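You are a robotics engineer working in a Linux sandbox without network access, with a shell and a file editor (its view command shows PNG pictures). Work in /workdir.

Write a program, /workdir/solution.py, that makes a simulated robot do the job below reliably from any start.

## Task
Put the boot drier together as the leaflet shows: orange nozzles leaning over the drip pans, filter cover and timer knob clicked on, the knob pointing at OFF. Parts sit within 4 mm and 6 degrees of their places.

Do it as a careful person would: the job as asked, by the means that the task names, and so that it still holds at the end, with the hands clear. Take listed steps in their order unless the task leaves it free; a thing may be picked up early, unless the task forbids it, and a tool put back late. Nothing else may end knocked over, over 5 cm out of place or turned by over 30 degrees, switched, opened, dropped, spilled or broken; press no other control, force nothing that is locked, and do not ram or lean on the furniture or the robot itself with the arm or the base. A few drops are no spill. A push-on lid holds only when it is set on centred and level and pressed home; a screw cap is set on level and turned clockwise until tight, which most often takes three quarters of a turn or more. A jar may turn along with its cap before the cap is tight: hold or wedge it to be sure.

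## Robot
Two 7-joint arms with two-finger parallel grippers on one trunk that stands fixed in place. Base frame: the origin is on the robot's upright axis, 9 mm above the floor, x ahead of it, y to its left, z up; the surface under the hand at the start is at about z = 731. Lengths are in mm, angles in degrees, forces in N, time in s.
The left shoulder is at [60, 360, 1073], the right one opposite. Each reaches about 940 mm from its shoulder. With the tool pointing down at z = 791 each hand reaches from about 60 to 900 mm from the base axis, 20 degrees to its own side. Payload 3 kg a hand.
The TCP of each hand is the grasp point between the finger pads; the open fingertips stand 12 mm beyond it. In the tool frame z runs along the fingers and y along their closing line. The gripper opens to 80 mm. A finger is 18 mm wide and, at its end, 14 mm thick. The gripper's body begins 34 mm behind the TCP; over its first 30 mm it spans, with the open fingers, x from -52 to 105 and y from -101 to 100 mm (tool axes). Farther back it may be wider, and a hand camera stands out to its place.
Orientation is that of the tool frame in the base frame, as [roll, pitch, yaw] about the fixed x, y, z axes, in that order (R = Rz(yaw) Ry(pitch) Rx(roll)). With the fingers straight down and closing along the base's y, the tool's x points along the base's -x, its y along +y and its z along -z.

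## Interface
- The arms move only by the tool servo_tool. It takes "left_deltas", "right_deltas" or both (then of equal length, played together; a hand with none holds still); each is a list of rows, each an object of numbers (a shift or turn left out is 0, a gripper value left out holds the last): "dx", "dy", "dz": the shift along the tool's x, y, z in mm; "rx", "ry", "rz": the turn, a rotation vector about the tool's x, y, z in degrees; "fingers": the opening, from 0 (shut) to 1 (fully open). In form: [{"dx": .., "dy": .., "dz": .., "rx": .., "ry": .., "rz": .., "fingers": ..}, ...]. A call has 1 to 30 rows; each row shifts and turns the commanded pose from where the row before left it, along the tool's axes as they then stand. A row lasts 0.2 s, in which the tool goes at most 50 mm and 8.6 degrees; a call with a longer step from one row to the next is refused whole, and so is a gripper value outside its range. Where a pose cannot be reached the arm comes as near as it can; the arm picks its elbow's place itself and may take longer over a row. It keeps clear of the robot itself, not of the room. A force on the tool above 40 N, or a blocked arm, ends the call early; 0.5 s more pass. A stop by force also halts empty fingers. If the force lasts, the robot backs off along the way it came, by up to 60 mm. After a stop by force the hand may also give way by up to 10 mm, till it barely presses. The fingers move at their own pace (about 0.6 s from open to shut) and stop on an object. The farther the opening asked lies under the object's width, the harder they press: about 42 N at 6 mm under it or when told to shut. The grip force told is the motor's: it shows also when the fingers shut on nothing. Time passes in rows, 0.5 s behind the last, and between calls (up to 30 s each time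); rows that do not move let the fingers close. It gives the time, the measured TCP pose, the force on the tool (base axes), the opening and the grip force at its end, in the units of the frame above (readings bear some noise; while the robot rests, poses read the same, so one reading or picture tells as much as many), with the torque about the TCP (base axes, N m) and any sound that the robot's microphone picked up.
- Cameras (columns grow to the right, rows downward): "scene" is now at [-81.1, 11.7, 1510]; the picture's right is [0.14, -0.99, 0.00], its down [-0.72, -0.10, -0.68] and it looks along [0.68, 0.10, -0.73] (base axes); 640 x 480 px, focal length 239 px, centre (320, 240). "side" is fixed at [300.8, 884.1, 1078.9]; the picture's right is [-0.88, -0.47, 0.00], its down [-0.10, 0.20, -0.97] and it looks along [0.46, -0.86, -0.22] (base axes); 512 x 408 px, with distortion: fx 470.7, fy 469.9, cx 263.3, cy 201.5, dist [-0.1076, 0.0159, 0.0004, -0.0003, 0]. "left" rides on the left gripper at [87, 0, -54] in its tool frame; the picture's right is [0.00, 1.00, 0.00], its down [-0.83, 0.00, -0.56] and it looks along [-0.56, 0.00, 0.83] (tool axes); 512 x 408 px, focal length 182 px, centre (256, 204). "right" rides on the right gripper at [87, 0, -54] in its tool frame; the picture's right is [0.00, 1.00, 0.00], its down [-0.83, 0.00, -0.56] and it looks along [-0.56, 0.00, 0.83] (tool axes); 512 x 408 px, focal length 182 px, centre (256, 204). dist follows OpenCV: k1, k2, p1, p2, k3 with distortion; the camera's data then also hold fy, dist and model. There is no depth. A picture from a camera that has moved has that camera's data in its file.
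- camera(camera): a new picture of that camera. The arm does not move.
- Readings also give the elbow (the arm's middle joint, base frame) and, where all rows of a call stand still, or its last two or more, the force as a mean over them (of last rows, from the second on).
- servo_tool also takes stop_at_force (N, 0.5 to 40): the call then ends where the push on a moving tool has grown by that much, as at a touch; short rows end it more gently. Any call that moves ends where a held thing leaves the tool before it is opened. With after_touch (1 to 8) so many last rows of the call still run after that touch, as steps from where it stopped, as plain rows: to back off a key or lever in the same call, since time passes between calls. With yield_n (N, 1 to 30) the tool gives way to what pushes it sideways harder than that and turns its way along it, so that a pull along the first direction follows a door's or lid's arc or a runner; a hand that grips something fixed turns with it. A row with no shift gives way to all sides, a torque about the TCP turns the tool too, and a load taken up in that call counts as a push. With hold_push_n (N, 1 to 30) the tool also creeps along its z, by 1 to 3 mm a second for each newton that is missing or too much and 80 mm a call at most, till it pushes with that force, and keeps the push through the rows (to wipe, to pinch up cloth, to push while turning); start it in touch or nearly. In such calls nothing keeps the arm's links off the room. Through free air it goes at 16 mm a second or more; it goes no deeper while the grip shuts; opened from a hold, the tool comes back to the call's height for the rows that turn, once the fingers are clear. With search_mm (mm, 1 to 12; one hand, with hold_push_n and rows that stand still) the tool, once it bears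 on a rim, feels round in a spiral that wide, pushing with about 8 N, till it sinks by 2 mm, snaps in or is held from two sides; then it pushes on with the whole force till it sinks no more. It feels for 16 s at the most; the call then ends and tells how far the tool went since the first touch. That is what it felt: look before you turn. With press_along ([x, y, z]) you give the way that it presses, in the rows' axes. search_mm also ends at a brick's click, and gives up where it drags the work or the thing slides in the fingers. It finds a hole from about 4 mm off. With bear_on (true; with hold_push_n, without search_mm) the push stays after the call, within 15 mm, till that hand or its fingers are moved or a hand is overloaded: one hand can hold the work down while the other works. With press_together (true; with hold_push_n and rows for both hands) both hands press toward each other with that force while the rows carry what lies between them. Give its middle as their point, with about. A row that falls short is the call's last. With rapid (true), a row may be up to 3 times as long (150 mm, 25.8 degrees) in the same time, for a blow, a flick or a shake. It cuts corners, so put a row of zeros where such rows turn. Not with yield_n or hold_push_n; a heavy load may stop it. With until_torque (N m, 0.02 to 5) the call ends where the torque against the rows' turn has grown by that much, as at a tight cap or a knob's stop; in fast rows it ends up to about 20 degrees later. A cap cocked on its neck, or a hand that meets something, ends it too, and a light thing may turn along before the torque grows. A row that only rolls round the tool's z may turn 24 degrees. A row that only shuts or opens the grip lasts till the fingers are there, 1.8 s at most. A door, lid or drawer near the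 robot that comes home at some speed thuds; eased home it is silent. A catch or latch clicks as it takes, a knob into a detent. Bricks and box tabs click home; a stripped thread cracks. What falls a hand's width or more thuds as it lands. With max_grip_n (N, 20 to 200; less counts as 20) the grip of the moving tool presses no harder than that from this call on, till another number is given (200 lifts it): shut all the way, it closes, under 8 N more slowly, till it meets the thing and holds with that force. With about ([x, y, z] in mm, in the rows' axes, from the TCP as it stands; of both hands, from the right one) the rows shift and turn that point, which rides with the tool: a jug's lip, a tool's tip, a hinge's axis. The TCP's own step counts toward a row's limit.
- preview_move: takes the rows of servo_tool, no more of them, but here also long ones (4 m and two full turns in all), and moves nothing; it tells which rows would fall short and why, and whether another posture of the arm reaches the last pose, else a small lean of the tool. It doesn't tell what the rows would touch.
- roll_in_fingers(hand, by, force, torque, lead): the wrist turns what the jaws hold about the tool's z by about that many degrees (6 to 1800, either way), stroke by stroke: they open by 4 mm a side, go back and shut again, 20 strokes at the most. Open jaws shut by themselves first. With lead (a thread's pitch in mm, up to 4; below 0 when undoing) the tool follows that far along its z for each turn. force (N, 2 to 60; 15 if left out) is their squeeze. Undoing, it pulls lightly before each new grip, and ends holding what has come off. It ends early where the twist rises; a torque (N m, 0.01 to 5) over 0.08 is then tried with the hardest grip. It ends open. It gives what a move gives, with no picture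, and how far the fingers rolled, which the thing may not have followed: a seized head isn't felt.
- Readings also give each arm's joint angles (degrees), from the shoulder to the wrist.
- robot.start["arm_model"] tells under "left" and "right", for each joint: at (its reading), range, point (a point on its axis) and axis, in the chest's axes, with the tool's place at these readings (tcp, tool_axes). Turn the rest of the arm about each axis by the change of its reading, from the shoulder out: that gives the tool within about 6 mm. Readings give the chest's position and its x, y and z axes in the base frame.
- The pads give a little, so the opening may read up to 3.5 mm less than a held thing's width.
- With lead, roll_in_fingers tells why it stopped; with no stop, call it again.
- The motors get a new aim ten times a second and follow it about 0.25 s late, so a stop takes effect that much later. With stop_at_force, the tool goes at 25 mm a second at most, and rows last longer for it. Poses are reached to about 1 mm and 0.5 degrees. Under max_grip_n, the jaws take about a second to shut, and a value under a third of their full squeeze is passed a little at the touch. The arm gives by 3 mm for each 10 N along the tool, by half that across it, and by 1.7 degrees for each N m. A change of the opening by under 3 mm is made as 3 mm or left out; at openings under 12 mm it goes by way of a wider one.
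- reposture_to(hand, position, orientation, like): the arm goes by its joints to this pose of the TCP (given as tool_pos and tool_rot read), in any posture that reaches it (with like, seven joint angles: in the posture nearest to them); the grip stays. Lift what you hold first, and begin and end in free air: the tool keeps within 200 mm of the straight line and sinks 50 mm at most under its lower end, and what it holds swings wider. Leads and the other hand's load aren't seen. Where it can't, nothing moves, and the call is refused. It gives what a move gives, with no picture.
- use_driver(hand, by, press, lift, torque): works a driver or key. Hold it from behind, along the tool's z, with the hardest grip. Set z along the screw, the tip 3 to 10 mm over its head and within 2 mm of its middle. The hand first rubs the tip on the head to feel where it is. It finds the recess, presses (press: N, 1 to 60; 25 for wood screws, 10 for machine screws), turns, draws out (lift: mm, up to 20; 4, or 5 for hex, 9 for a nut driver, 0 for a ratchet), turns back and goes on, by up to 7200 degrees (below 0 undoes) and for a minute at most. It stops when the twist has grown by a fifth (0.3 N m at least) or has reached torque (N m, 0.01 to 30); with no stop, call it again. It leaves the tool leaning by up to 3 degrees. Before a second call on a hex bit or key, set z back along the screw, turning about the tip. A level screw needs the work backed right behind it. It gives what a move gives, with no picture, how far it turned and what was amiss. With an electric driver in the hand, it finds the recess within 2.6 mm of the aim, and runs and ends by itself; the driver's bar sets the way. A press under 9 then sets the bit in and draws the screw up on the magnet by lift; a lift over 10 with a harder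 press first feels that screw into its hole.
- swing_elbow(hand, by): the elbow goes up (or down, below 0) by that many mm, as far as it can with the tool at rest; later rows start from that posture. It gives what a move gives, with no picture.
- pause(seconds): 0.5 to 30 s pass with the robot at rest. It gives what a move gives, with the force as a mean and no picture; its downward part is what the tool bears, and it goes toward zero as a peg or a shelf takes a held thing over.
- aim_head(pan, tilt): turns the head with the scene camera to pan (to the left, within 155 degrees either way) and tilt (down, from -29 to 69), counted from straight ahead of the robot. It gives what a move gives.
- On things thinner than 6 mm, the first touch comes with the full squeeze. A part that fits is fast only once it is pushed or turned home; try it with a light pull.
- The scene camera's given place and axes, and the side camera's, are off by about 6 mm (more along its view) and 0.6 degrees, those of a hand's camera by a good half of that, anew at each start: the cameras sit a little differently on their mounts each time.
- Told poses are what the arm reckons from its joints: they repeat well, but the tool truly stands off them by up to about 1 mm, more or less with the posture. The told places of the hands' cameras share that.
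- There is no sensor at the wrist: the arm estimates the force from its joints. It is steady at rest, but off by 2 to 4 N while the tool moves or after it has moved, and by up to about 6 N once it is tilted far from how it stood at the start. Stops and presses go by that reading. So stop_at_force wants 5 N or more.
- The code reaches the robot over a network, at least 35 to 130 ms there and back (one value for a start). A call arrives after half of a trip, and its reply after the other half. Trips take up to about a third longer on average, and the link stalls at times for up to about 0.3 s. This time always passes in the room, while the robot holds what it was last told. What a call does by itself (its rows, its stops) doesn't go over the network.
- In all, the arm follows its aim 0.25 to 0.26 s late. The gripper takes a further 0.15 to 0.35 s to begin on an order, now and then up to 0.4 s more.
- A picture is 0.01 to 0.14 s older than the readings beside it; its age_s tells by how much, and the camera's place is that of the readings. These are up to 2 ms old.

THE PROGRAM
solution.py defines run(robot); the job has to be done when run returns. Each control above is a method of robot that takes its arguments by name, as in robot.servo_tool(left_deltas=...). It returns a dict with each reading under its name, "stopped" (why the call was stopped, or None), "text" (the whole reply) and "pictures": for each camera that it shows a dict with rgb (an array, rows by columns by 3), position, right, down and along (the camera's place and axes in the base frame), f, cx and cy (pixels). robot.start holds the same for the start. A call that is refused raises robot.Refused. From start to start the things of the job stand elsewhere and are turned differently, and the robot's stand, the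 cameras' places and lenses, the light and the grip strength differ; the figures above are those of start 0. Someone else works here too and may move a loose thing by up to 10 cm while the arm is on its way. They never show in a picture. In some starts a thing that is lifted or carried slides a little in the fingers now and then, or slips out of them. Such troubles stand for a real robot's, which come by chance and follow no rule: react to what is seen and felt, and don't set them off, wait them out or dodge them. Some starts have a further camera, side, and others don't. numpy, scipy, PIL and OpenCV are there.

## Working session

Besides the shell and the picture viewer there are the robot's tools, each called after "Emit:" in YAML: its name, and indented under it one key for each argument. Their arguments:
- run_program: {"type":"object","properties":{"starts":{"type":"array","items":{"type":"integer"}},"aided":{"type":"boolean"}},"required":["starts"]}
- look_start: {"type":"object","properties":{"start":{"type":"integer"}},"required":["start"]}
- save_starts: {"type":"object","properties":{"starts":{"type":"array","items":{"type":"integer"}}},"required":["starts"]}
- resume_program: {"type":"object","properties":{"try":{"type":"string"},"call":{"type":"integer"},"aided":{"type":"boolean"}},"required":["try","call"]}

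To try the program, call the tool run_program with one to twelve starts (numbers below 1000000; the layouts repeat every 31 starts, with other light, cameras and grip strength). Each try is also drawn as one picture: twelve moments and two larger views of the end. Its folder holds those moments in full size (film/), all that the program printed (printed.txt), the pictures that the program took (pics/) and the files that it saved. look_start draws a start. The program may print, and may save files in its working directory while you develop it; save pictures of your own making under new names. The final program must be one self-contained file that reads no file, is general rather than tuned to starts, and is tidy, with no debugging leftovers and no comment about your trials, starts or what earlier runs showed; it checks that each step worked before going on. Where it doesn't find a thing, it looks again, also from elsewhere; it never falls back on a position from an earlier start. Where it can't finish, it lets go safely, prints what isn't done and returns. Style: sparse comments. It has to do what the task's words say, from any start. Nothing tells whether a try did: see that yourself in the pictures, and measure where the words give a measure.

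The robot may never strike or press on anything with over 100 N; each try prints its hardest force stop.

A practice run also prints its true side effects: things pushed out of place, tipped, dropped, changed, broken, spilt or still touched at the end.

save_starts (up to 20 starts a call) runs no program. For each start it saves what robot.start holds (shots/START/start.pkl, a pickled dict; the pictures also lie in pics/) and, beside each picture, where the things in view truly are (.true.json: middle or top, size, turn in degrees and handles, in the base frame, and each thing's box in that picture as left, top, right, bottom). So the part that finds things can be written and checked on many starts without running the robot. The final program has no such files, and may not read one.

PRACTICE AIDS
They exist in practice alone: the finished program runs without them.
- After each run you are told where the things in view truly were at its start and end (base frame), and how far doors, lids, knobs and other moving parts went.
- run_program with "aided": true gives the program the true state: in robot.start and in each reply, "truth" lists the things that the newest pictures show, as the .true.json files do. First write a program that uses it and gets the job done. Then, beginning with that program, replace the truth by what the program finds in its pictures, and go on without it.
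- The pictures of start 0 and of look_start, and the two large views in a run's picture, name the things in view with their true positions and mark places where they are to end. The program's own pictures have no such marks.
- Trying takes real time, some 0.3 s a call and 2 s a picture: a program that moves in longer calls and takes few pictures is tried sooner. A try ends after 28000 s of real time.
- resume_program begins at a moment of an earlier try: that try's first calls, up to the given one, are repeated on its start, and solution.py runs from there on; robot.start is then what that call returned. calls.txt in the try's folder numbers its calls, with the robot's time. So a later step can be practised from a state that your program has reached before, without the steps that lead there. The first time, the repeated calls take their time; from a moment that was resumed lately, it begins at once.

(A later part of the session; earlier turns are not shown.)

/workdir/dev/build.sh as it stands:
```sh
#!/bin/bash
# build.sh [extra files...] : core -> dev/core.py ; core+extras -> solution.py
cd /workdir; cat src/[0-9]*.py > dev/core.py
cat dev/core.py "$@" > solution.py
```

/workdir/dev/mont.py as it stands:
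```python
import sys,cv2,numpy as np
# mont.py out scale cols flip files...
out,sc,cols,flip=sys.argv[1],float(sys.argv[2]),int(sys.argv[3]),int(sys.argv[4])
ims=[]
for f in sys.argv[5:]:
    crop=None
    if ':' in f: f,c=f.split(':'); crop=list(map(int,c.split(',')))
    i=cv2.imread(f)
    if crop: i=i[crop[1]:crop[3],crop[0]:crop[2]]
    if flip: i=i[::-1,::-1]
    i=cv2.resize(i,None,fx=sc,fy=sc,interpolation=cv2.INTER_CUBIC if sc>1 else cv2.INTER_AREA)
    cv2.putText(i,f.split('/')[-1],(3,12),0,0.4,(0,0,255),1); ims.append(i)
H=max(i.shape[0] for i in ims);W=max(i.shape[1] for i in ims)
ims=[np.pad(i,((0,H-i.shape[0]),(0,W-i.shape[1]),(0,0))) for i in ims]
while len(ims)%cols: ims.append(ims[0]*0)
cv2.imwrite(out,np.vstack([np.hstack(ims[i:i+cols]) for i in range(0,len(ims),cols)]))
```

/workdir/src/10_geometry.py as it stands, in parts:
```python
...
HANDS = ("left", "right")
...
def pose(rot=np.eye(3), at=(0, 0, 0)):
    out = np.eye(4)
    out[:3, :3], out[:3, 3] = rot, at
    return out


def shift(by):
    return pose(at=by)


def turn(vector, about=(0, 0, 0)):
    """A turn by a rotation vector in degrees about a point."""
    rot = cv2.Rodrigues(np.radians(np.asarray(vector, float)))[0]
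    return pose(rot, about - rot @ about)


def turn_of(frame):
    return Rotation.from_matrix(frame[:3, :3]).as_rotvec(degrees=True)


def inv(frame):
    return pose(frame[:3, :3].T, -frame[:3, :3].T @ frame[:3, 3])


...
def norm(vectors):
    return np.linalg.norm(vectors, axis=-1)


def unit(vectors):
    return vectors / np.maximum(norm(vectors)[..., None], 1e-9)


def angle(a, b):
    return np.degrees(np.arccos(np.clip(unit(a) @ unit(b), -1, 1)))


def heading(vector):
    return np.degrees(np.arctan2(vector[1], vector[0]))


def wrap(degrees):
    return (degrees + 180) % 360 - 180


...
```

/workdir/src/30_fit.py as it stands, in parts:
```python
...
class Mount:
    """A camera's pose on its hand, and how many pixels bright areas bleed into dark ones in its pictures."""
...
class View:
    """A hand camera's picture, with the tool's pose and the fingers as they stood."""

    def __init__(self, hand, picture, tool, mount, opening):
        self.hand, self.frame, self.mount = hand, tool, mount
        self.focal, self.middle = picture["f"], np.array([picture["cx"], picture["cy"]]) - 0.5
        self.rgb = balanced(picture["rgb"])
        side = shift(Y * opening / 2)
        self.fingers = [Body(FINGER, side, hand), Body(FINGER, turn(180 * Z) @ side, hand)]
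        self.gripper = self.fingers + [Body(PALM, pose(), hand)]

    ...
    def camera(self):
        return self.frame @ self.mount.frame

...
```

View /workdir/pics/m1.png

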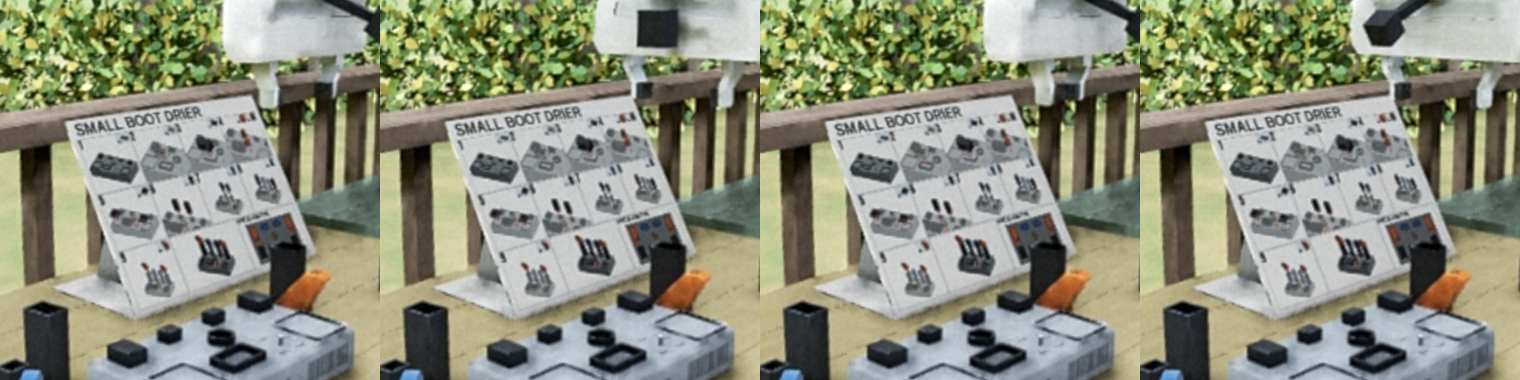

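```bash
cd /workdir && cat > src/40_arm.py <<'E'
# ---------------------------------------------------------------- the arms

DOWN = turn(180 * Y)
CAMERA = shift((87, 0, -54)) @ turn(90 * Z) @ turn(-34.22 * X)
OPEN = 80.0
ROLL_MIDDLE, ROLL_HALF = -45, 164


def pointing(at, spin=0.0, pitch=0.0):
    """A tool pose: straight down with the camera toward the robot, then pitched ahead and spun."""
    return shift(at) @ turn(spin * Z) @ turn(-pitch * Y) @ DOWN


class Hand:
    def __init__(self, robot, name):
        self.robot, self.name, self.side = robot, name, 1 if name == "left" else -1
        self.shoulder = np.add(robot.start["chest position"], (60, 360 * self.side, 0))
        self.reply, self.offset = robot.start, pose()
        self.mount = Mount(CAMERA)
        self.rest = pointing((420, 600 * self.side, self.shoulder[2]))

    def read(self, what):
        return np.array(self.reply[f"{self.name}_{what}"])

    @property
    def told(self):
        return pose(Rotation.from_euler("xyz", self.read("tool_rot"), degrees=True).as_matrix(), self.read("tool_pos"))

    @property
    def frame(self):
        return self.told @ self.offset

    @property
    def opening(self):
        return float(self.read("width"))

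    def posture(self, frames):
        """For many tool poses, elbow up: the wrists, forearm directions, reach to spare and last joint's angles."""
        along = frames[:, :3, 2]
        flange = frames[:, :3, 3] - 207 * along - self.shoulder
        forearm = unit(flange * (1, 1, 0))
        for _ in range(4):
            out = unit(forearm - along * dot(forearm, along)[:, None])
            wrist = flange - 88 * out
            span = norm(wrist)
            bend = np.arccos(np.clip((span ** 2 + 392.8 ** 2 - 326.6 ** 2) / (2 * 392.8 * span), -1, 1))
            slope = np.maximum(np.arcsin(wrist[:, 2] / span) - bend - 0.21, -1.0)[:, None]
            forearm = unit(wrist * (1, 1, 0)) * np.cos(slope) + Z * np.sin(slope)
        roll = self.side * np.degrees(np.arctan2(-dot(out, frames[:, :3, 1]), -dot(out, frames[:, :3, 0])))
        return wrist + self.shoulder, forearm, 719 - span, wrap(roll - ROLL_MIDDLE) + ROLL_MIDDLE

    def coordinates(self, frame):
        """Place, lean and spin of a pose, the spin counted as the last joint can follow it."""
        lean = unit(np.cross(-Z, frame[:3, 2])) * angle(-Z, frame[:3, 2])
        rough = heading(frame[:3, 3] - self.shoulder) + self.side * self.posture(frame[None])[3][0]
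        return np.r_[frame[:3, 3], lean, rough + wrap(heading(-(turn(-lean) @ frame)[:3, 0]) - rough)]

    def path(self, *frames, step=40.0):
        """The poses of the rows that lead from the first frame through the others."""
        rows = []
        for start, end in zip(frames, frames[1:]):
            a, b = self.coordinates(start), self.coordinates(end)
            count = int(np.ceil(max(norm((b - a)[:3]) / step, (norm((b - a)[3:6]) + abs(b - a)[6]) / 8, 1)))
            rows += [shift(c[:3]) @ turn(c[3:6]) @ turn(c[6] * Z) @ DOWN for c in np.linspace(a, b, count + 1)[1:]]
        return rows

    def deltas(self, poses):
        steps = [inv(a) @ b for a, b in zip([self.frame] + poses, poses)]
        return [dict(zip(("dx", "dy", "dz", "rx", "ry", "rz"), np.r_[s[:3, 3], turn_of(s)].tolist())) for s in steps]

    def send(self, rows, **options):
        """Plays the rows; False if something stopped them."""
        for first in range(0, len(rows), 30):
            self.reply = self.robot.servo_tool(**{self.name + "_deltas": rows[first:first + 30]}, **options)
            if self.reply["stopped"]:
                return False
        return True

    def go(self, *frames, step=40.0, **options):
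        return self.send(self.deltas(self.path(self.frame, *frames, step=step)), **options)

    def grip(self, opening, **options):
        self.send([{"fingers": min(opening, OPEN) / OPEN}], **options)

    def look(self):
        self.reply = self.robot.pause(seconds=0.5)
        picture = self.robot.camera(camera=self.name)["pictures"][self.name]
        axes = Rotation.from_matrix(np.c_[picture["right"], picture["down"], picture["along"]]).as_matrix()
        self.offset = inv(self.told) @ pose(axes, picture["position"]) @ inv(CAMERA)
        return View(self, picture)


E
python3 - <<'E'
p='/workdir/src/10_geometry.py'; s=open(p).read()
s=s.replace('''def unit(vectors):''','''def dot(a, b):
    return (a * b).sum(-1)


def unit(vectors):''')
open(p,'w').write(s)
p='/workdir/src/30_fit.py'; s=open(p).read()
s=s.replace('''    def __init__(self, hand, picture, tool, mount, opening):
        self.hand, self.frame, self.mount = hand, tool, mount
''','''    def __init__(self, hand, picture):
        self.hand, self.frame, self.mount = hand, hand.frame, hand.mount
''').replace("side = shift(Y * opening / 2)","side = shift(Y * hand.opening / 2)")
open(p,'w').write(s+'\n' if not s.endswith('\n\n\n') else s)
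E
cat > dev/tap.py <<'E'

import pickle as _pickle, time as _time
class Tap:
    """dev only: records every call"""
    def __init__(s, robot):
        s.r=robot; s.start=robot.start; s.Refused=robot.Refused; s.log=[('start',{},dict(robot.start))]; s.truth=robot.start.get('truth'); s.f=open('log.txt','w')
    def __getattr__(s, name):
        def call(**kw):
            r=getattr(s.r,name)(**kw); s.log.append((name,kw,dict(r)))
            if r.get('truth'): s.truth=r['truth']
            return r
        return call
    def note(s,*a): print(len(s.log)-1,*a,file=s.f,flush=True)
    def save(s):
        out=[]
        for n,k,r in s.log:
            r=dict(r); r['pictures']={c:dict(p,rgb=cv2.imencode('.png',p['rgb'])[1]) for c,p in r.get('pictures',{}).items()}; out.append((n,k,r))
        _pickle.dump(out,open('log.pkl','wb'))
E
cat > dev/x_survey.py <<'E'
def run(robot):
    robot=Tap(robot); hands=[Hand(robot,h) for h in HANDS]
    for h in hands: h.go(h.rest)
    for h in hands:
        for x,y,spin,pitch in [(470,430,-20,-10),(470,100,0,-10),(790,190,-165,0),(810,430,-90,0)]:
            g=pointing((x,y*h.side,h.shoulder[2]-20),spin*h.side,pitch)
            ok=h.go(g); h.look(); po=h.posture(g[None])
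            robot.note(h.name,ok,(h.frame[:3,3]-g[:3,3]).round(1),h.read('joint angles'),po[2].round(),po[3].round(),h.offset[:3,3].round(2),turn_of(h.offset).round(2))
        h.go(h.rest); robot.note(h.read('joint angles'))
    robot.save()
E
dev/build.sh dev/tap.py dev/x_survey.py; python3 -c "import solution"; df -h /workdir | tail -1
```

```text
/dev/vda        252G  1.9G   80G   3% /
```

Emit:
run_program:
  starts: [0]
  aided: true

```text
start 0: the program ran to its end; ended at 46 s after 28 calls; force stops 0; side effects: none; picture: runs/008_start0/film.png
truly, at the start (base frame, mm): drier unit middle [802.0, 125.0, 767.0], turned -91.0 degrees; boot duct middle [831.0, 449.0, 779.0], turned -89.0 degrees; boot nozzle middle [967.0, 296.0, 776.0], turned -45.0 degrees; glove duct middle [627.0, 127.0, 759.0], turned -172.0 degrees; glove paddle middle [627.0, 276.0, 777.0], turned -66.0 degrees; drip pan middle [777.0, 368.0, 740.0], turned -141.0 degrees; boot duct middle [815.0, -129.0, 779.0], turned -61.0 degrees; boot nozzle middle [864.0, -285.0, 776.0], turned -154.0 degrees; glove duct middle [487.0, -157.0, 759.0], turned -149.0 degrees; glove paddle middle [676.0, -169.0, 777.0], turned 8.0 degrees; drip pan middle [539.0, -51.0, 740.0], turned -105.0 degrees; air filter middle [627.0, 186.0, 742.0], turned 140.0 degrees; cedar block middle [753.0, -95.0, 744.0], turned 64.0 degrees; filter cover middle [663.0, 24.0, 745.0], turned -97.0 degrees; timer knob middle [675.0, -93.0, 741.0], turned -48.0 degrees
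truly, at the end (base frame, mm): drier unit middle [802.0, 125.0, 767.0], turned -91.0 degrees; boot duct middle [831.0, 449.0, 779.0], turned -89.0 degrees; boot nozzle middle [967.0, 296.0, 776.0], turned -45.0 degrees; glove duct middle [627.0, 127.0, 759.0], turned -172.0 degrees; glove paddle middle [627.0, 276.0, 777.0], turned -66.0 degrees; drip pan middle [777.0, 368.0, 740.0], turned -141.0 degrees; boot duct middle [815.0, -129.0, 779.0], turned -61.0 degrees; boot nozzle middle [864.0, -285.0, 776.0], turned -154.0 degrees; glove duct middle [487.0, -157.0, 759.0], turned -149.0 degrees; glove paddle middle [676.0, -169.0, 777.0], turned 8.0 degrees; drip pan middle [539.0, -51.0, 740.0], turned -105.0 degrees; air filter middle [627.0, 186.0, 742.0], turned 140.0 degrees; cedar block middle [753.0, -95.0, 744.0], turned 64.0 degrees; filter cover middle [663.0, 24.0, 745.0], turned -97.0 degrees; timer knob middle [675.0, -93.0, 741.0], turned -48.0 degrees
```

```bash
cd /workdir && cat runs/008_start0/log.txt; ls runs/008_start0/pics; python3 dev/mont.py pics/m1.png 0.8 4 1 $(ls runs/008_start0/pics/*.png | tail -8)
```

```text
5 left True [ 0.6 -0.1 -1.9] [  3.2 -16.7 -10.3 137.8  -8.1  67.8 -22.6] [308.] [-26.] [-0.64  0.67  0.76] [-0.07 -0.02 -0.05]
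8 left True [-1.6  0.3  0.1] [ 17.7  -5.   12.7 125.4   6.7  68.4  27.2] [247.] [28.] [-0.69  0.64  0.61] [-0.06  0.01 -0.  ]
11 left True [-0.1 -2.6  0. ] [   2.8   42.1   17.5   60.4  -11.8   79.1 -147.2] [32.] [-152.] [-0.49  0.71  0.76] [ 0.02  0.07 -0.06]
14 left True [0.3 0.5 0. ] [ -7.6  42.2   3.6  58.6  -2.4  79.5 -94.6] [28.] [-95.] [-0.42  0.54  0.95] [-0.02  0.07 -0.01]
15 [-19.  -20.9 -13.6 139.8  -5.4  60.5 -28.7]
18 right True [-0.1 -0.4 -0.9] [  2.6 -16.5  -9.7 137.5  -7.8  68.2 -22.9] [308.] [-25.] [ 0.46 -0.74  0.89] [-0.05  0.03  0.02]
21 right True [-0.5  0.4 -0.7] [ 17.2  -4.6  13.3 125.    6.4  68.3  27.5] [247.] [28.] [ 0.59 -1.    0.69] [-0.09  0.02  0.02]
24 right True [ 1.7  0.8 -0.2] [   2.3   42.    18.    60.9  -12.4   78.7 -146.6] [32.] [-152.] [ 0.68 -1.06  1.01] [ 0.1  -0.03 -0.04]
27 right True [-0.2 -1.1 -0.6] [ -8.   41.9   4.3  59.3  -2.8  79.1 -94.5] [28.] [-95.] [ 0.8  -0.76  0.55] [ 0.03 -0.02 -0.01]
28 [-19.8 -21.1 -12.9 139.9  -5.2  60.6 -28.8]
000_left.json
000_left.png
000_right.json
000_right.png
000_scene.json
000_scene.png
000_side.json
000_side.png
006_left.json
006_left.png
010_left.json
010_left.png
014_left.json
014_left.png
017_left.json
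017_left.png
023_right.json
023_right.png
026_right.json
026_right.png
030_right.json
030_right.png
033_right.json
033_right.png
```

View /workdir/pics/m1.png

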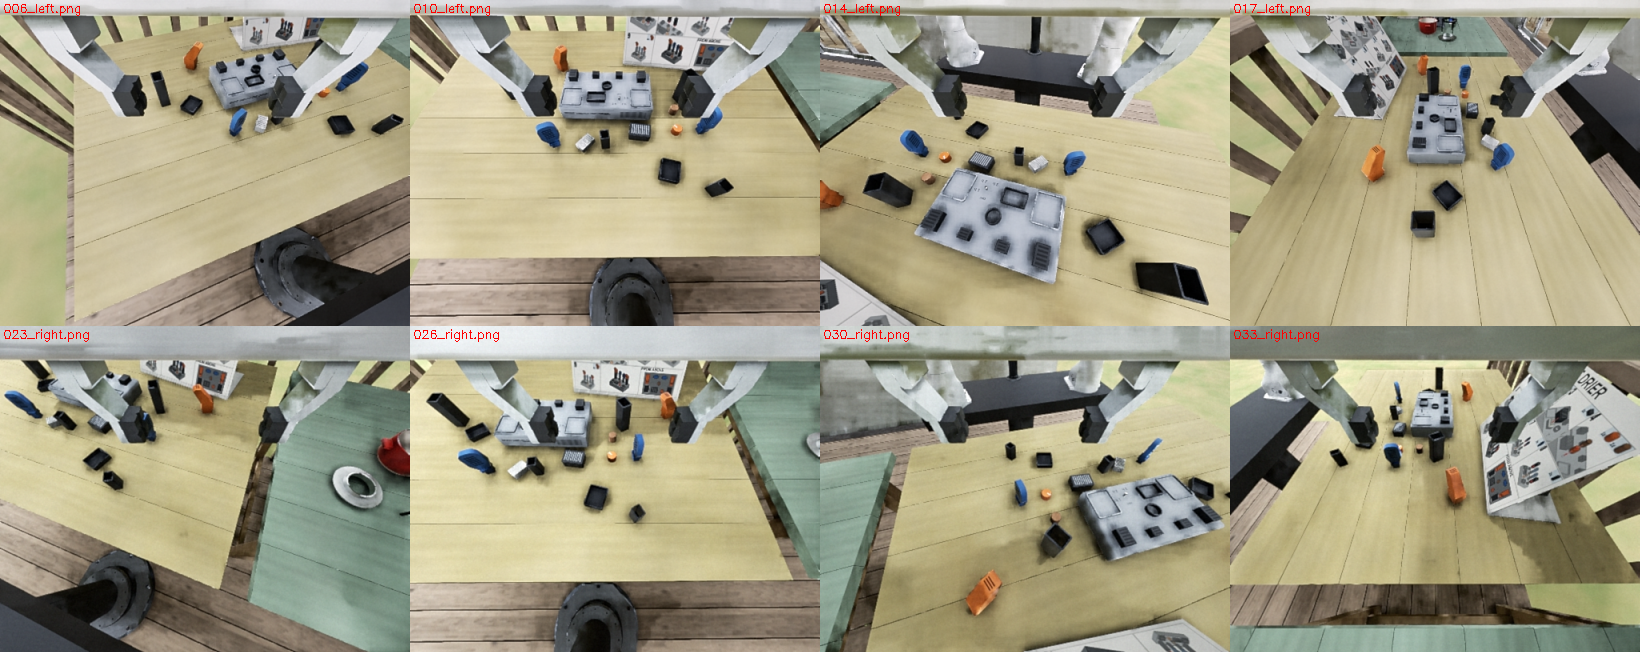

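```bash
cd /workdir && sed -i 's/\[(470,430,-20,-10),(470,100,0,-10),(790,190,-165,0),(810,430,-90,0)\]/[(580,400,-20,-20),(600,110,0,-20),(840,190,-165,-20),(800,400,-90,-10)]/' dev/x_survey.py && dev/build.sh dev/tap.py dev/x_survey.py
```

```text
(no output)
```

Emit:
run_program:
  starts: [0,3,7,8,12,17,18,21,24,26,28,29]
  aided: true

```text
start 0: the program ran to its end; ended at 50 s after 28 calls; force stops 0; side effects: none; picture: runs/009_start0/film.png
truly, at the start (base frame, mm): drier unit middle [802.0, 125.0, 767.0], turned -91.0 degrees; boot duct middle [831.0, 449.0, 779.0], turned -89.0 degrees; boot nozzle middle [967.0, 296.0, 776.0], turned -45.0 degrees; glove duct middle [627.0, 127.0, 759.0], turned -172.0 degrees; glove paddle middle [627.0, 276.0, 777.0], turned -66.0 degrees; drip pan middle [777.0, 368.0, 740.0], turned -141.0 degrees; boot duct middle [815.0, -129.0, 779.0], turned -61.0 degrees; boot nozzle middle [864.0, -285.0, 776.0], turned -154.0 degrees; glove duct middle [487.0, -157.0, 759.0], turned -149.0 degrees; glove paddle middle [676.0, -169.0, 777.0], turned 8.0 degrees; drip pan middle [539.0, -51.0, 740.0], turned -105.0 degrees; air filter middle [627.0, 186.0, 742.0], turned 140.0 degrees; cedar block middle [753.0, -95.0, 744.0], turned 64.0 degrees; filter cover middle [663.0, 24.0, 745.0], turned -97.0 degrees; timer knob middle [675.0, -93.0, 741.0], turned -48.0 degrees
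truly, at the end (base frame, mm): drier unit middle [802.0, 125.0, 767.0], turned -91.0 degrees; boot duct middle [831.0, 449.0, 779.0], turned -89.0 degrees; boot nozzle middle [967.0, 296.0, 776.0], turned -45.0 degrees; glove duct middle [627.0, 127.0, 759.0], turned -172.0 degrees; glove paddle middle [627.0, 276.0, 777.0], turned -66.0 degrees; drip pan middle [777.0, 368.0, 740.0], turned -141.0 degrees; boot duct middle [815.0, -129.0, 779.0], turned -61.0 degrees; boot nozzle middle [864.0, -285.0, 776.0], turned -154.0 degrees; glove duct middle [487.0, -157.0, 759.0], turned -149.0 degrees; glove paddle middle [676.0, -169.0, 777.0], turned 8.0 degrees; drip pan middle [539.0, -51.0, 740.0], turned -105.0 degrees; air filter middle [627.0, 186.0, 742.0], turned 140.0 degrees; cedar block middle [753.0, -95.0, 744.0], turned 64.0 degrees; filter cover middle [663.0, 24.0, 745.0], turned -97.0 degrees; timer knob middle [675.0, -93.0, 741.0], turned -48.0 degrees

start 3: the program ran to its end; ended at 50 s after 28 calls; force stops 0; side effects: none; picture: runs/009_start3/film.png
truly, at the start (base frame, mm): drier unit middle [674.0, 23.0, 781.0], turned -88.0 degrees; boot duct middle [673.0, 237.0, 793.0], turned -24.0 degrees; boot nozzle middle [765.0, 245.0, 790.0], turned -37.0 degrees; glove duct middle [876.0, 21.0, 773.0], turned 93.0 degrees; glove paddle middle [679.0, 389.0, 791.0], turned -94.0 degrees; drip pan middle [389.0, 215.0, 754.0], turned -91.0 degrees; boot duct middle [598.0, -367.0, 793.0], turned 41.0 degrees; boot nozzle middle [596.0, -227.0, 790.0], turned 56.0 degrees; glove duct middle [828.0, -289.0, 773.0], turned -56.0 degrees; glove paddle middle [490.0, -42.0, 791.0], turned 127.0 degrees; drip pan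 middle [542.0, -123.0, 754.0], turned 80.0 degrees; air filter middle [524.0, 59.0, 756.0], turned -65.0 degrees; cedar block middle [712.0, -186.0, 758.0], turned 125.0 degrees; filter cover middle [407.0, 87.0, 759.0], turned 149.0 degrees; timer knob middle [545.0, -301.0, 755.0], turned 39.0 degrees
truly, at the end (base frame, mm): drier unit middle [674.0, 23.0, 781.0], turned -88.0 degrees; boot duct middle [673.0, 237.0, 793.0], turned -24.0 degrees; boot nozzle middle [765.0, 245.0, 790.0], turned -37.0 degrees; glove duct middle [876.0, 21.0, 773.0], turned 93.0 degrees; glove paddle middle [679.0, 389.0, 791.0], turned -94.0 degrees; drip pan middle [389.0, 215.0, 754.0], turned -91.0 degrees; boot duct middle [598.0, -367.0, 793.0], turned 41.0 degrees; boot nozzle middle [596.0, -227.0, 790.0], turned 56.0 degrees; glove duct middle [828.0, -289.0, 773.0], turned -56.0 degrees; glove paddle middle [490.0, -42.0, 791.0], turned 127.0 degrees; drip pan middle [542.0, -123.0, 754.0], turned 80.0 degrees; air filter middle [524.0, 59.0, 756.0], turned -65.0 degrees; cedar block middle [712.0, -186.0, 758.0], turned 125.0 degrees; filter cover middle [407.0, 87.0, 759.0], turned 149.0 degrees; timer knob middle [545.0, -301.0, 755.0], turned 39.0 degrees

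start 7: the program ran to its end; ended at 53 s after 28 calls; force stops 0; side effects: none; picture: runs/009_start7/film.png
truly, at the start (base frame, mm): drier unit middle [783.0, 37.0, 776.0], turned -99.0 degrees; boot duct middle [903.0, 26.0, 788.0], turned 165.0 degrees; boot nozzle middle [797.0, 288.0, 785.0], turned 89.0 degrees; glove duct middle [876.0, 403.0, 768.0], turned -117.0 degrees; glove paddle middle [628.0, 368.0, 786.0], turned 113.0 degrees; drip pan middle [654.0, 229.0, 749.0], turned -169.0 degrees; boot duct middle [805.0, -367.0, 788.0], turned 109.0 degrees; boot nozzle middle [849.0, -212.0, 785.0], turned 121.0 degrees; glove duct middle [652.0, 27.0, 768.0], turned 171.0 degrees; glove paddle middle [751.0, -245.0, 786.0], turned -20.0 degrees; drip pan middle [544.0, -150.0, 749.0], turned -172.0 degrees; air filter middle [603.0, 162.0, 751.0], turned 172.0 degrees; cedar block middle [637.0, -134.0, 753.0], turned 156.0 degrees; filter cover middle [569.0, 47.0, 754.0], turned 37.0 degrees; timer knob middle [568.0, -267.0, 750.0], turned 51.0 degrees
truly, at the end (base frame, mm): drier unit middle [783.0, 37.0, 776.0], turned -99.0 degrees; boot duct middle [903.0, 26.0, 788.0], turned 165.0 degrees; boot nozzle middle [797.0, 288.0, 785.0], turned 89.0 degrees; glove duct middle [876.0, 403.0, 768.0], turned -117.0 degrees; glove paddle middle [628.0, 368.0, 786.0], turned 113.0 degrees; drip pan middle [654.0, 229.0, 749.0], turned -169.0 degrees; boot duct middle [805.0, -367.0, 788.0], turned 109.0 degrees; boot nozzle middle [849.0, -212.0, 785.0], turned 121.0 degrees; glove duct middle [652.0, 27.0, 768.0], turned 171.0 degrees; glove paddle middle [751.0, -245.0, 786.0], turned -20.0 degrees; drip pan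 middle [544.0, -150.0, 749.0], turned -172.0 degrees; air filter middle [603.0, 162.0, 751.0], turned 172.0 degrees; cedar block middle [637.0, -134.0, 753.0], turned 156.0 degrees; filter cover middle [569.0, 47.0, 754.0], turned 37.0 degrees; timer knob middle [568.0, -267.0, 750.0], turned 51.0 degrees; splash guard middle [527.0, -889.0, 751.0], turned -100.0 degrees

start 8: the program ran to its end; ended at 51 s after 28 calls; force stops 0; side effects: none; picture: runs/009_start8/film.png
truly, at the start (base frame, mm): drier unit middle [715.0, 75.0, 776.0], turned -98.0 degrees; boot duct middle [806.0, 491.0, 788.0], turned 100.0 degrees; boot nozzle middle [917.0, 256.0, 786.0], turned 126.0 degrees; glove duct middle [533.0, 232.0, 768.0], turned 85.0 degrees; glove paddle middle [712.0, 346.0, 787.0], turned -150.0 degrees; drip pan middle [431.0, 263.0, 750.0], turned 87.0 degrees; boot duct middle [458.0, -151.0, 788.0], turned 150.0 degrees; boot nozzle middle [676.0, -126.0, 786.0], turned -94.0 degrees; glove duct middle [828.0, -178.0, 768.0], turned 162.0 degrees; glove paddle middle [763.0, -156.0, 787.0], turned -131.0 degrees; drip pan middle [577.0, -172.0, 750.0], turned 74.0 degrees; air filter middle [549.0, 36.0, 752.0], turned -138.0 degrees; cedar block middle [698.0, -222.0, 754.0], turned 68.0 degrees; filter cover middle [436.0, 73.0, 755.0], turned -21.0 degrees; timer knob middle [607.0, -252.0, 751.0], turned -142.0 degrees
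truly, at the end (base frame, mm): drier unit middle [715.0, 75.0, 776.0], turned -98.0 degrees; boot duct middle [806.0, 491.0, 788.0], turned 100.0 degrees; boot nozzle middle [917.0, 256.0, 786.0], turned 126.0 degrees; glove duct middle [533.0, 232.0, 768.0], turned 85.0 degrees; glove paddle middle [712.0, 346.0, 787.0], turned -150.0 degrees; drip pan middle [431.0, 263.0, 750.0], turned 87.0 degrees; boot duct middle [458.0, -151.0, 788.0], turned 150.0 degrees; boot nozzle middle [676.0, -126.0, 786.0], turned -94.0 degrees; glove duct middle [828.0, -178.0, 768.0], turned 162.0 degrees; glove paddle middle [763.0, -156.0, 787.0], turned -131.0 degrees; drip pan middle [577.0, -172.0, 750.0], turned 74.0 degrees; air filter middle [549.0, 36.0, 752.0], turned -138.0 degrees; cedar block middle [698.0, -222.0, 754.0], turned 68.0 degrees; filter cover middle [436.0, 73.0, 755.0], turned -21.0 degrees; timer knob middle [607.0, -252.0, 751.0], turned -142.0 degrees

start 12: the program ran to its end; ended at 49 s after 28 calls; force stops 0; side effects: none; picture: runs/009_start12/film.png
truly, at the start (base frame, mm): drier unit middle [816.0, 1.0, 776.0], turned -179.0 degrees; boot duct middle [717.0, 384.0, 788.0], turned 47.0 degrees; boot nozzle middle [681.0, 187.0, 785.0], turned 165.0 degrees; glove duct middle [547.0, 299.0, 768.0], turned -174.0 degrees; glove paddle middle [803.0, 278.0, 786.0], turned -32.0 degrees; drip pan middle [346.0, 99.0, 749.0], turned -148.0 degrees; boot duct middle [573.0, -344.0, 788.0], turned 76.0 degrees; boot nozzle middle [647.0, -251.0, 785.0], turned 131.0 degrees; glove duct middle [633.0, -115.0, 768.0], turned -69.0 degrees; glove paddle middle [533.0, -281.0, 786.0], turned -8.0 degrees; drip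 pan middle [524.0, -129.0, 749.0], turned 3.0 degrees; air filter middle [506.0, 112.0, 751.0], turned -73.0 degrees; cedar block middle [522.0, 10.0, 753.0], turned 1.0 degrees; filter cover middle [599.0, -39.0, 754.0], turned 42.0 degrees; timer knob middle [447.0, -138.0, 750.0], turned 89.0 degrees; leaflet middle [886.0, -387.0, 873.0], turned -106.0 degrees
truly, at the end (base frame, mm): drier unit middle [816.0, 1.0, 776.0], turned -179.0 degrees; boot duct middle [717.0, 384.0, 788.0], turned 47.0 degrees; boot nozzle middle [681.0, 187.0, 785.0], turned 165.0 degrees; glove duct middle [547.0, 299.0, 768.0], turned -174.0 degrees; glove paddle middle [803.0, 278.0, 786.0], turned -32.0 degrees; drip pan middle [346.0, 99.0, 749.0], turned -148.0 degrees; boot duct middle [573.0, -344.0, 788.0], turned 76.0 degrees; boot nozzle middle [647.0, -251.0, 785.0], turned 131.0 degrees; glove duct middle [633.0, -115.0, 768.0], turned -69.0 degrees; glove paddle middle [533.0, -281.0, 786.0], turned -8.0 degrees; drip pan middle [524.0, -129.0, 749.0], turned 3.0 degrees; air filter middle [506.0, 112.0, 751.0], turned -73.0 degrees; cedar block middle [522.0, 10.0, 753.0], turned 1.0 degrees; filter cover middle [599.0, -39.0, 754.0], turned 42.0 degrees; timer knob middle [447.0, -138.0, 750.0], turned 89.0 degrees

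start 17: the program ran to its end; ended at 48 s after 28 calls; force stops 0; side effects: none; picture: runs/009_start17/film.png
truly, at the start (base frame, mm): drier unit middle [689.0, 422.0, 771.0], turned -79.0 degrees; boot duct middle [870.0, 591.0, 783.0], turned 176.0 degrees; boot nozzle middle [590.0, 682.0, 781.0], turned 180.0 degrees; glove duct middle [522.0, 276.0, 763.0], turned 141.0 degrees; glove paddle middle [390.0, 416.0, 782.0], turned 143.0 degrees; drip pan middle [394.0, 583.0, 745.0], turned -156.0 degrees; boot duct middle [898.0, 150.0, 783.0], turned -100.0 degrees; boot nozzle middle [787.0, 217.0, 781.0], turned -8.0 degrees; glove duct middle [707.0, 190.0, 763.0], turned 109.0 degrees; glove paddle middle [850.0, 352.0, 782.0], turned 159.0 degrees; drip pan middle [614.0, 186.0, 745.0], turned 92.0 degrees; air filter middle [508.0, 580.0, 747.0], turned 65.0 degrees; cedar block middle [662.0, 39.0, 749.0], turned 145.0 degrees; filter cover middle [538.0, 447.0, 750.0], turned 168.0 degrees; timer knob middle [458.0, 172.0, 746.0], turned -2.0 degrees
truly, at the end (base frame, mm): drier unit middle [689.0, 422.0, 771.0], turned -79.0 degrees; boot duct middle [870.0, 591.0, 783.0], turned 176.0 degrees; boot nozzle middle [590.0, 682.0, 781.0], turned 180.0 degrees; glove duct middle [522.0, 276.0, 763.0], turned 141.0 degrees; glove paddle middle [390.0, 416.0, 782.0], turned 143.0 degrees; drip pan middle [394.0, 583.0, 745.0], turned -156.0 degrees; boot duct middle [898.0, 150.0, 783.0], turned -100.0 degrees; boot nozzle middle [787.0, 217.0, 781.0], turned -8.0 degrees; glove duct middle [707.0, 190.0, 763.0], turned 109.0 degrees; glove paddle middle [850.0, 352.0, 782.0], turned 159.0 degrees; drip pan middle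 [614.0, 186.0, 745.0], turned 92.0 degrees; air filter middle [508.0, 580.0, 747.0], turned 65.0 degrees; cedar block middle [662.0, 39.0, 749.0], turned 145.0 degrees; filter cover middle [538.0, 447.0, 750.0], turned 168.0 degrees; timer knob middle [458.0, 172.0, 746.0], turned -2.0 degrees

start 18: the program ran to its end; ended at 51 s after 28 calls; force stops 0; side effects: none; picture: runs/009_start18/film.png
truly, at the start (base frame, mm): drier unit middle [818.0, -42.0, 780.0], turned -177.0 degrees; boot duct middle [579.0, 103.0, 792.0], turned 110.0 degrees; boot nozzle middle [749.0, 148.0, 790.0], turned -96.0 degrees; glove duct middle [662.0, 257.0, 772.0], turned 9.0 degrees; glove paddle middle [667.0, 329.0, 791.0], turned -29.0 degrees; drip pan middle [469.0, 113.0, 754.0], turned 46.0 degrees; boot duct middle [423.0, -299.0, 792.0], turned -75.0 degrees; boot nozzle middle [694.0, -388.0, 790.0], turned 128.0 degrees; glove duct middle [491.0, -161.0, 772.0], turned 173.0 degrees; glove paddle middle [484.0, -358.0, 791.0], turned 107.0 degrees; drip pan middle [596.0, -243.0, 754.0], turned -145.0 degrees; air filter middle [487.0, -91.0, 756.0], turned -139.0 degrees; cedar block middle [768.0, -207.0, 758.0], turned -40.0 degrees; filter cover middle [576.0, -116.0, 759.0], turned -13.0 degrees; timer knob middle [618.0, -388.0, 755.0], turned -91.0 degrees
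truly, at the end (base frame, mm): drier unit middle [818.0, -42.0, 780.0], turned -177.0 degrees; boot duct middle [579.0, 103.0, 792.0], turned 110.0 degrees; boot nozzle middle [749.0, 148.0, 790.0], turned -96.0 degrees; glove duct middle [662.0, 257.0, 772.0], turned 9.0 degrees; glove paddle middle [667.0, 329.0, 791.0], turned -29.0 degrees; drip pan middle [469.0, 113.0, 754.0], turned 46.0 degrees; boot duct middle [423.0, -299.0, 792.0], turned -75.0 degrees; boot nozzle middle [694.0, -388.0, 790.0], turned 128.0 degrees; glove duct middle [491.0, -161.0, 772.0], turned 173.0 degrees; glove paddle middle [484.0, -358.0, 791.0], turned 107.0 degrees; drip pan middle [596.0, -243.0, 754.0], turned -145.0 degrees; air filter middle [487.0, -91.0, 756.0], turned -139.0 degrees; cedar block middle [768.0, -207.0, 758.0], turned -40.0 degrees; filter cover middle [576.0, -116.0, 759.0], turned -13.0 degrees; timer knob middle [618.0, -388.0, 755.0], turned -91.0 degrees

start 21: the program ran to its end; ended at 49 s after 28 calls; force stops 0; side effects: none; picture: runs/009_start21/film.png
truly, at the start (base frame, mm): drier unit middle [721.0, 23.0, 775.0], turned -96.0 degrees; boot duct middle [627.0, 360.0, 787.0], turned -117.0 degrees; boot nozzle middle [826.0, 255.0, 784.0], turned -112.0 degrees; glove duct middle [556.0, 316.0, 767.0], turned -127.0 degrees; glove paddle middle [906.0, 178.0, 785.0], turned 76.0 degrees; drip pan middle [707.0, 317.0, 748.0], turned 43.0 degrees; boot duct middle [852.0, -311.0, 787.0], turned -124.0 degrees; boot nozzle middle [742.0, -258.0, 784.0], turned -161.0 degrees; glove duct middle [839.0, -111.0, 767.0], turned -7.0 degrees; glove paddle middle [670.0, -305.0, 785.0], turned -99.0 degrees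; drip pan middle [660.0, -196.0, 748.0], turned -20.0 degrees; air filter middle [572.0, 155.0, 750.0], turned -107.0 degrees; cedar block middle [450.0, -213.0, 752.0], turned 47.0 degrees; filter cover middle [547.0, -12.0, 753.0], turned 144.0 degrees; timer knob middle [556.0, -106.0, 749.0], turned 31.0 degrees
truly, at the end (base frame, mm): drier unit middle [721.0, 23.0, 775.0], turned -96.0 degrees; boot duct middle [627.0, 360.0, 787.0], turned -117.0 degrees; boot nozzle middle [826.0, 255.0, 784.0], turned -112.0 degrees; glove duct middle [556.0, 316.0, 767.0], turned -127.0 degrees; glove paddle middle [906.0, 178.0, 785.0], turned 76.0 degrees; drip pan middle [707.0, 317.0, 748.0], turned 43.0 degrees; boot duct middle [852.0, -311.0, 787.0], turned -124.0 degrees; boot nozzle middle [742.0, -258.0, 784.0], turned -161.0 degrees; glove duct middle [839.0, -111.0, 767.0], turned -7.0 degrees; glove paddle middle [670.0, -305.0, 785.0], turned -99.0 degrees; drip pan middle [660.0, -196.0, 748.0], turned -20.0 degrees; air filter middle [572.0, 155.0, 750.0], turned -107.0 degrees; cedar block middle [450.0, -213.0, 752.0], turned 47.0 degrees; filter cover middle [547.0, -12.0, 753.0], turned 144.0 degrees; timer knob middle [556.0, -106.0, 749.0], turned 31.0 degrees; splash guard middle [526.0, -864.0, 750.0], turned -99.0 degrees

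start 24: the program ran to its end; ended at 48 s after 28 calls; force stops 0; side effects: none; picture: runs/009_start24/film.png
truly, at the start (base frame, mm): drier unit middle [725.0, 34.0, 785.0], turned -82.0 degrees; boot duct middle [722.0, 303.0, 797.0], turned -121.0 degrees; boot nozzle middle [613.0, 344.0, 795.0], turned -21.0 degrees; glove duct middle [821.0, 404.0, 777.0], turned 102.0 degrees; glove paddle middle [792.0, 240.0, 796.0], turned -63.0 degrees; drip pan middle [485.0, 216.0, 759.0], turned -173.0 degrees; boot duct middle [727.0, -157.0, 797.0], turned 127.0 degrees; boot nozzle middle [837.0, -298.0, 795.0], turned -98.0 degrees; glove duct middle [642.0, -158.0, 777.0], turned 33.0 degrees; glove paddle middle [860.0, -40.0, 796.0], turned -165.0 degrees; drip pan middle [527.0, -76.0, 759.0], turned 27.0 degrees; air filter middle [570.0, 200.0, 761.0], turned 155.0 degrees; cedar block middle [718.0, -257.0, 763.0], turned -5.0 degrees; filter cover middle [565.0, 31.0, 764.0], turned 143.0 degrees; timer knob middle [528.0, -178.0, 760.0], turned 44.0 degrees
truly, at the end (base frame, mm): drier unit middle [725.0, 34.0, 785.0], turned -82.0 degrees; boot duct middle [722.0, 303.0, 797.0], turned -121.0 degrees; boot nozzle middle [613.0, 344.0, 795.0], turned -21.0 degrees; glove duct middle [821.0, 404.0, 777.0], turned 102.0 degrees; glove paddle middle [792.0, 240.0, 796.0], turned -63.0 degrees; drip pan middle [485.0, 216.0, 759.0], turned -173.0 degrees; boot duct middle [727.0, -157.0, 797.0], turned 127.0 degrees; boot nozzle middle [837.0, -298.0, 795.0], turned -98.0 degrees; glove duct middle [642.0, -158.0, 777.0], turned 33.0 degrees; glove paddle middle [860.0, -40.0, 796.0], turned -165.0 degrees; drip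 pan middle [527.0, -76.0, 759.0], turned 27.0 degrees; air filter middle [570.0, 200.0, 761.0], turned 155.0 degrees; cedar block middle [718.0, -257.0, 763.0], turned -5.0 degrees; filter cover middle [565.0, 31.0, 764.0], turned 143.0 degrees; timer knob middle [528.0, -178.0, 760.0], turned 44.0 degrees

start 26: the program ran to its end; ended at 50 s after 28 calls; force stops 0; side effects: none; picture: runs/009_start26/film.png
truly, at the start (base frame, mm): drier unit middle [717.0, 116.0, 771.0], turned -97.0 degrees; boot duct middle [864.0, 96.0, 783.0], turned -4.0 degrees; boot nozzle middle [772.0, 360.0, 780.0], turned 16.0 degrees; glove duct middle [894.0, 303.0, 763.0], turned 43.0 degrees; glove paddle middle [711.0, 331.0, 781.0], turned -98.0 degrees; drip pan middle [548.0, 320.0, 744.0], turned 24.0 degrees; boot duct middle [659.0, -77.0, 783.0], turned 103.0 degrees; boot nozzle middle [701.0, -198.0, 780.0], turned -106.0 degrees; glove duct middle [572.0, 35.0, 763.0], turned 110.0 degrees; glove paddle middle [702.0, -322.0, 781.0], turned 72.0 degrees; drip pan middle [574.0, -98.0, 744.0], turned -84.0 degrees; air filter middle [536.0, 163.0, 746.0], turned -32.0 degrees; cedar block middle [449.0, 47.0, 748.0], turned 95.0 degrees; filter cover middle [565.0, 99.0, 749.0], turned 175.0 degrees; timer knob middle [561.0, -241.0, 745.0], turned 79.0 degrees
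truly, at the end (base frame, mm): drier unit middle [717.0, 116.0, 771.0], turned -97.0 degrees; boot duct middle [864.0, 96.0, 783.0], turned -4.0 degrees; boot nozzle middle [772.0, 360.0, 780.0], turned 16.0 degrees; glove duct middle [894.0, 303.0, 763.0], turned 43.0 degrees; glove paddle middle [711.0, 331.0, 781.0], turned -98.0 degrees; drip pan middle [548.0, 320.0, 744.0], turned 24.0 degrees; boot duct middle [659.0, -77.0, 783.0], turned 103.0 degrees; boot nozzle middle [701.0, -198.0, 780.0], turned -106.0 degrees; glove duct middle [572.0, 35.0, 763.0], turned 110.0 degrees; glove paddle middle [702.0, -322.0, 781.0], turned 72.0 degrees; drip pan middle [574.0, -98.0, 744.0], turned -84.0 degrees; air filter middle [536.0, 163.0, 746.0], turned -32.0 degrees; cedar block middle [449.0, 47.0, 748.0], turned 95.0 degrees; filter cover middle [565.0, 99.0, 749.0], turned 175.0 degrees; timer knob middle [561.0, -241.0, 745.0], turned 79.0 degrees; splash guard middle [565.0, -822.0, 746.0], turned -95.0 degrees

start 28: the program ran to its end; ended at 49 s after 28 calls; force stops 0; side effects: none; picture: runs/009_start28/film.png
truly, at the start (base frame, mm): drier unit middle [703.0, 116.0, 766.0], turned -84.0 degrees; boot duct middle [499.0, 448.0, 778.0], turned 151.0 degrees; boot nozzle middle [812.0, 339.0, 776.0], turned 167.0 degrees; glove duct middle [842.0, 157.0, 758.0], turned -26.0 degrees; glove paddle middle [563.0, 369.0, 777.0], turned 130.0 degrees; drip pan middle [415.0, 203.0, 740.0], turned -14.0 degrees; boot duct middle [798.0, -135.0, 778.0], turned -70.0 degrees; boot nozzle middle [770.0, -264.0, 776.0], turned -42.0 degrees; glove duct middle [789.0, -192.0, 758.0], turned 101.0 degrees; glove paddle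 middle [643.0, -166.0, 777.0], turned -10.0 degrees; drip pan middle [501.0, -131.0, 740.0], turned 96.0 degrees; air filter middle [466.0, 119.0, 742.0], turned 4.0 degrees; cedar block middle [862.0, 16.0, 744.0], turned 102.0 degrees; filter cover middle [486.0, -38.0, 745.0], turned 61.0 degrees; timer knob middle [525.0, -199.0, 741.0], turned 175.0 degrees
truly, at the end (base frame, mm): drier unit middle [703.0, 116.0, 766.0], turned -84.0 degrees; boot duct middle [499.0, 448.0, 778.0], turned 151.0 degrees; boot nozzle middle [812.0, 339.0, 776.0], turned 167.0 degrees; glove duct middle [842.0, 157.0, 758.0], turned -26.0 degrees; glove paddle middle [563.0, 369.0, 777.0], turned 130.0 degrees; drip pan middle [415.0, 203.0, 740.0], turned -14.0 degrees; boot duct middle [798.0, -135.0, 778.0], turned -70.0 degrees; boot nozzle middle [770.0, -264.0, 776.0], turned -42.0 degrees; glove duct middle [789.0, -192.0, 758.0], turned 101.0 degrees; glove paddle middle [643.0, -166.0, 777.0], turned -10.0 degrees; drip pan middle [501.0, -131.0, 740.0], turned 96.0 degrees; air filter middle [466.0, 119.0, 742.0], turned 4.0 degrees; cedar block middle [862.0, 16.0, 744.0], turned 102.0 degrees; filter cover middle [486.0, -38.0, 745.0], turned 61.0 degrees; timer knob middle [525.0, -199.0, 741.0], turned 175.0 degrees

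start 29: the program ran to its end; ended at 52 s after 28 calls; force stops 0; side effects: none; picture: runs/009_start29/film.png
truly, at the start (base frame, mm): drier unit middle [769.0, 116.0, 779.0], turned -89.0 degrees; boot duct middle [634.0, 190.0, 791.0], turned -94.0 degrees; boot nozzle middle [600.0, 333.0, 789.0], turned 51.0 degrees; glove duct middle [625.0, 249.0, 771.0], turned 112.0 degrees; glove paddle middle [778.0, 374.0, 790.0], turned 41.0 degrees; drip pan middle [466.0, 166.0, 753.0], turned -12.0 degrees; boot duct middle [801.0, -96.0, 791.0], turned 156.0 degrees; boot nozzle middle [741.0, -324.0, 789.0], turned -164.0 degrees; glove duct middle [646.0, -267.0, 771.0], turned -14.0 degrees; glove paddle middle [637.0, -44.0, 790.0], turned -163.0 degrees; drip pan middle [616.0, -126.0, 753.0], turned -4.0 degrees; air filter middle [623.0, 23.0, 755.0], turned -105.0 degrees; cedar block middle [433.0, 84.0, 757.0], turned -99.0 degrees; filter cover middle [514.0, 71.0, 758.0], turned 176.0 degrees; timer knob middle [563.0, -240.0, 754.0], turned 125.0 degrees
truly, at the end (base frame, mm): drier unit middle [769.0, 116.0, 779.0], turned -89.0 degrees; boot duct middle [634.0, 190.0, 791.0], turned -94.0 degrees; boot nozzle middle [600.0, 333.0, 789.0], turned 51.0 degrees; glove duct middle [625.0, 249.0, 771.0], turned 112.0 degrees; glove paddle middle [778.0, 374.0, 790.0], turned 41.0 degrees; drip pan middle [466.0, 166.0, 753.0], turned -12.0 degrees; boot duct middle [801.0, -96.0, 791.0], turned 156.0 degrees; boot nozzle middle [741.0, -324.0, 789.0], turned -164.0 degrees; glove duct middle [646.0, -267.0, 771.0], turned -14.0 degrees; glove paddle middle [637.0, -44.0, 790.0], turned -163.0 degrees; drip pan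 middle [616.0, -126.0, 753.0], turned -4.0 degrees; air filter middle [623.0, 23.0, 755.0], turned -105.0 degrees; cedar block middle [433.0, 84.0, 757.0], turned -99.0 degrees; filter cover middle [514.0, 71.0, 758.0], turned 176.0 degrees; timer knob middle [563.0, -240.0, 754.0], turned 125.0 degrees
```

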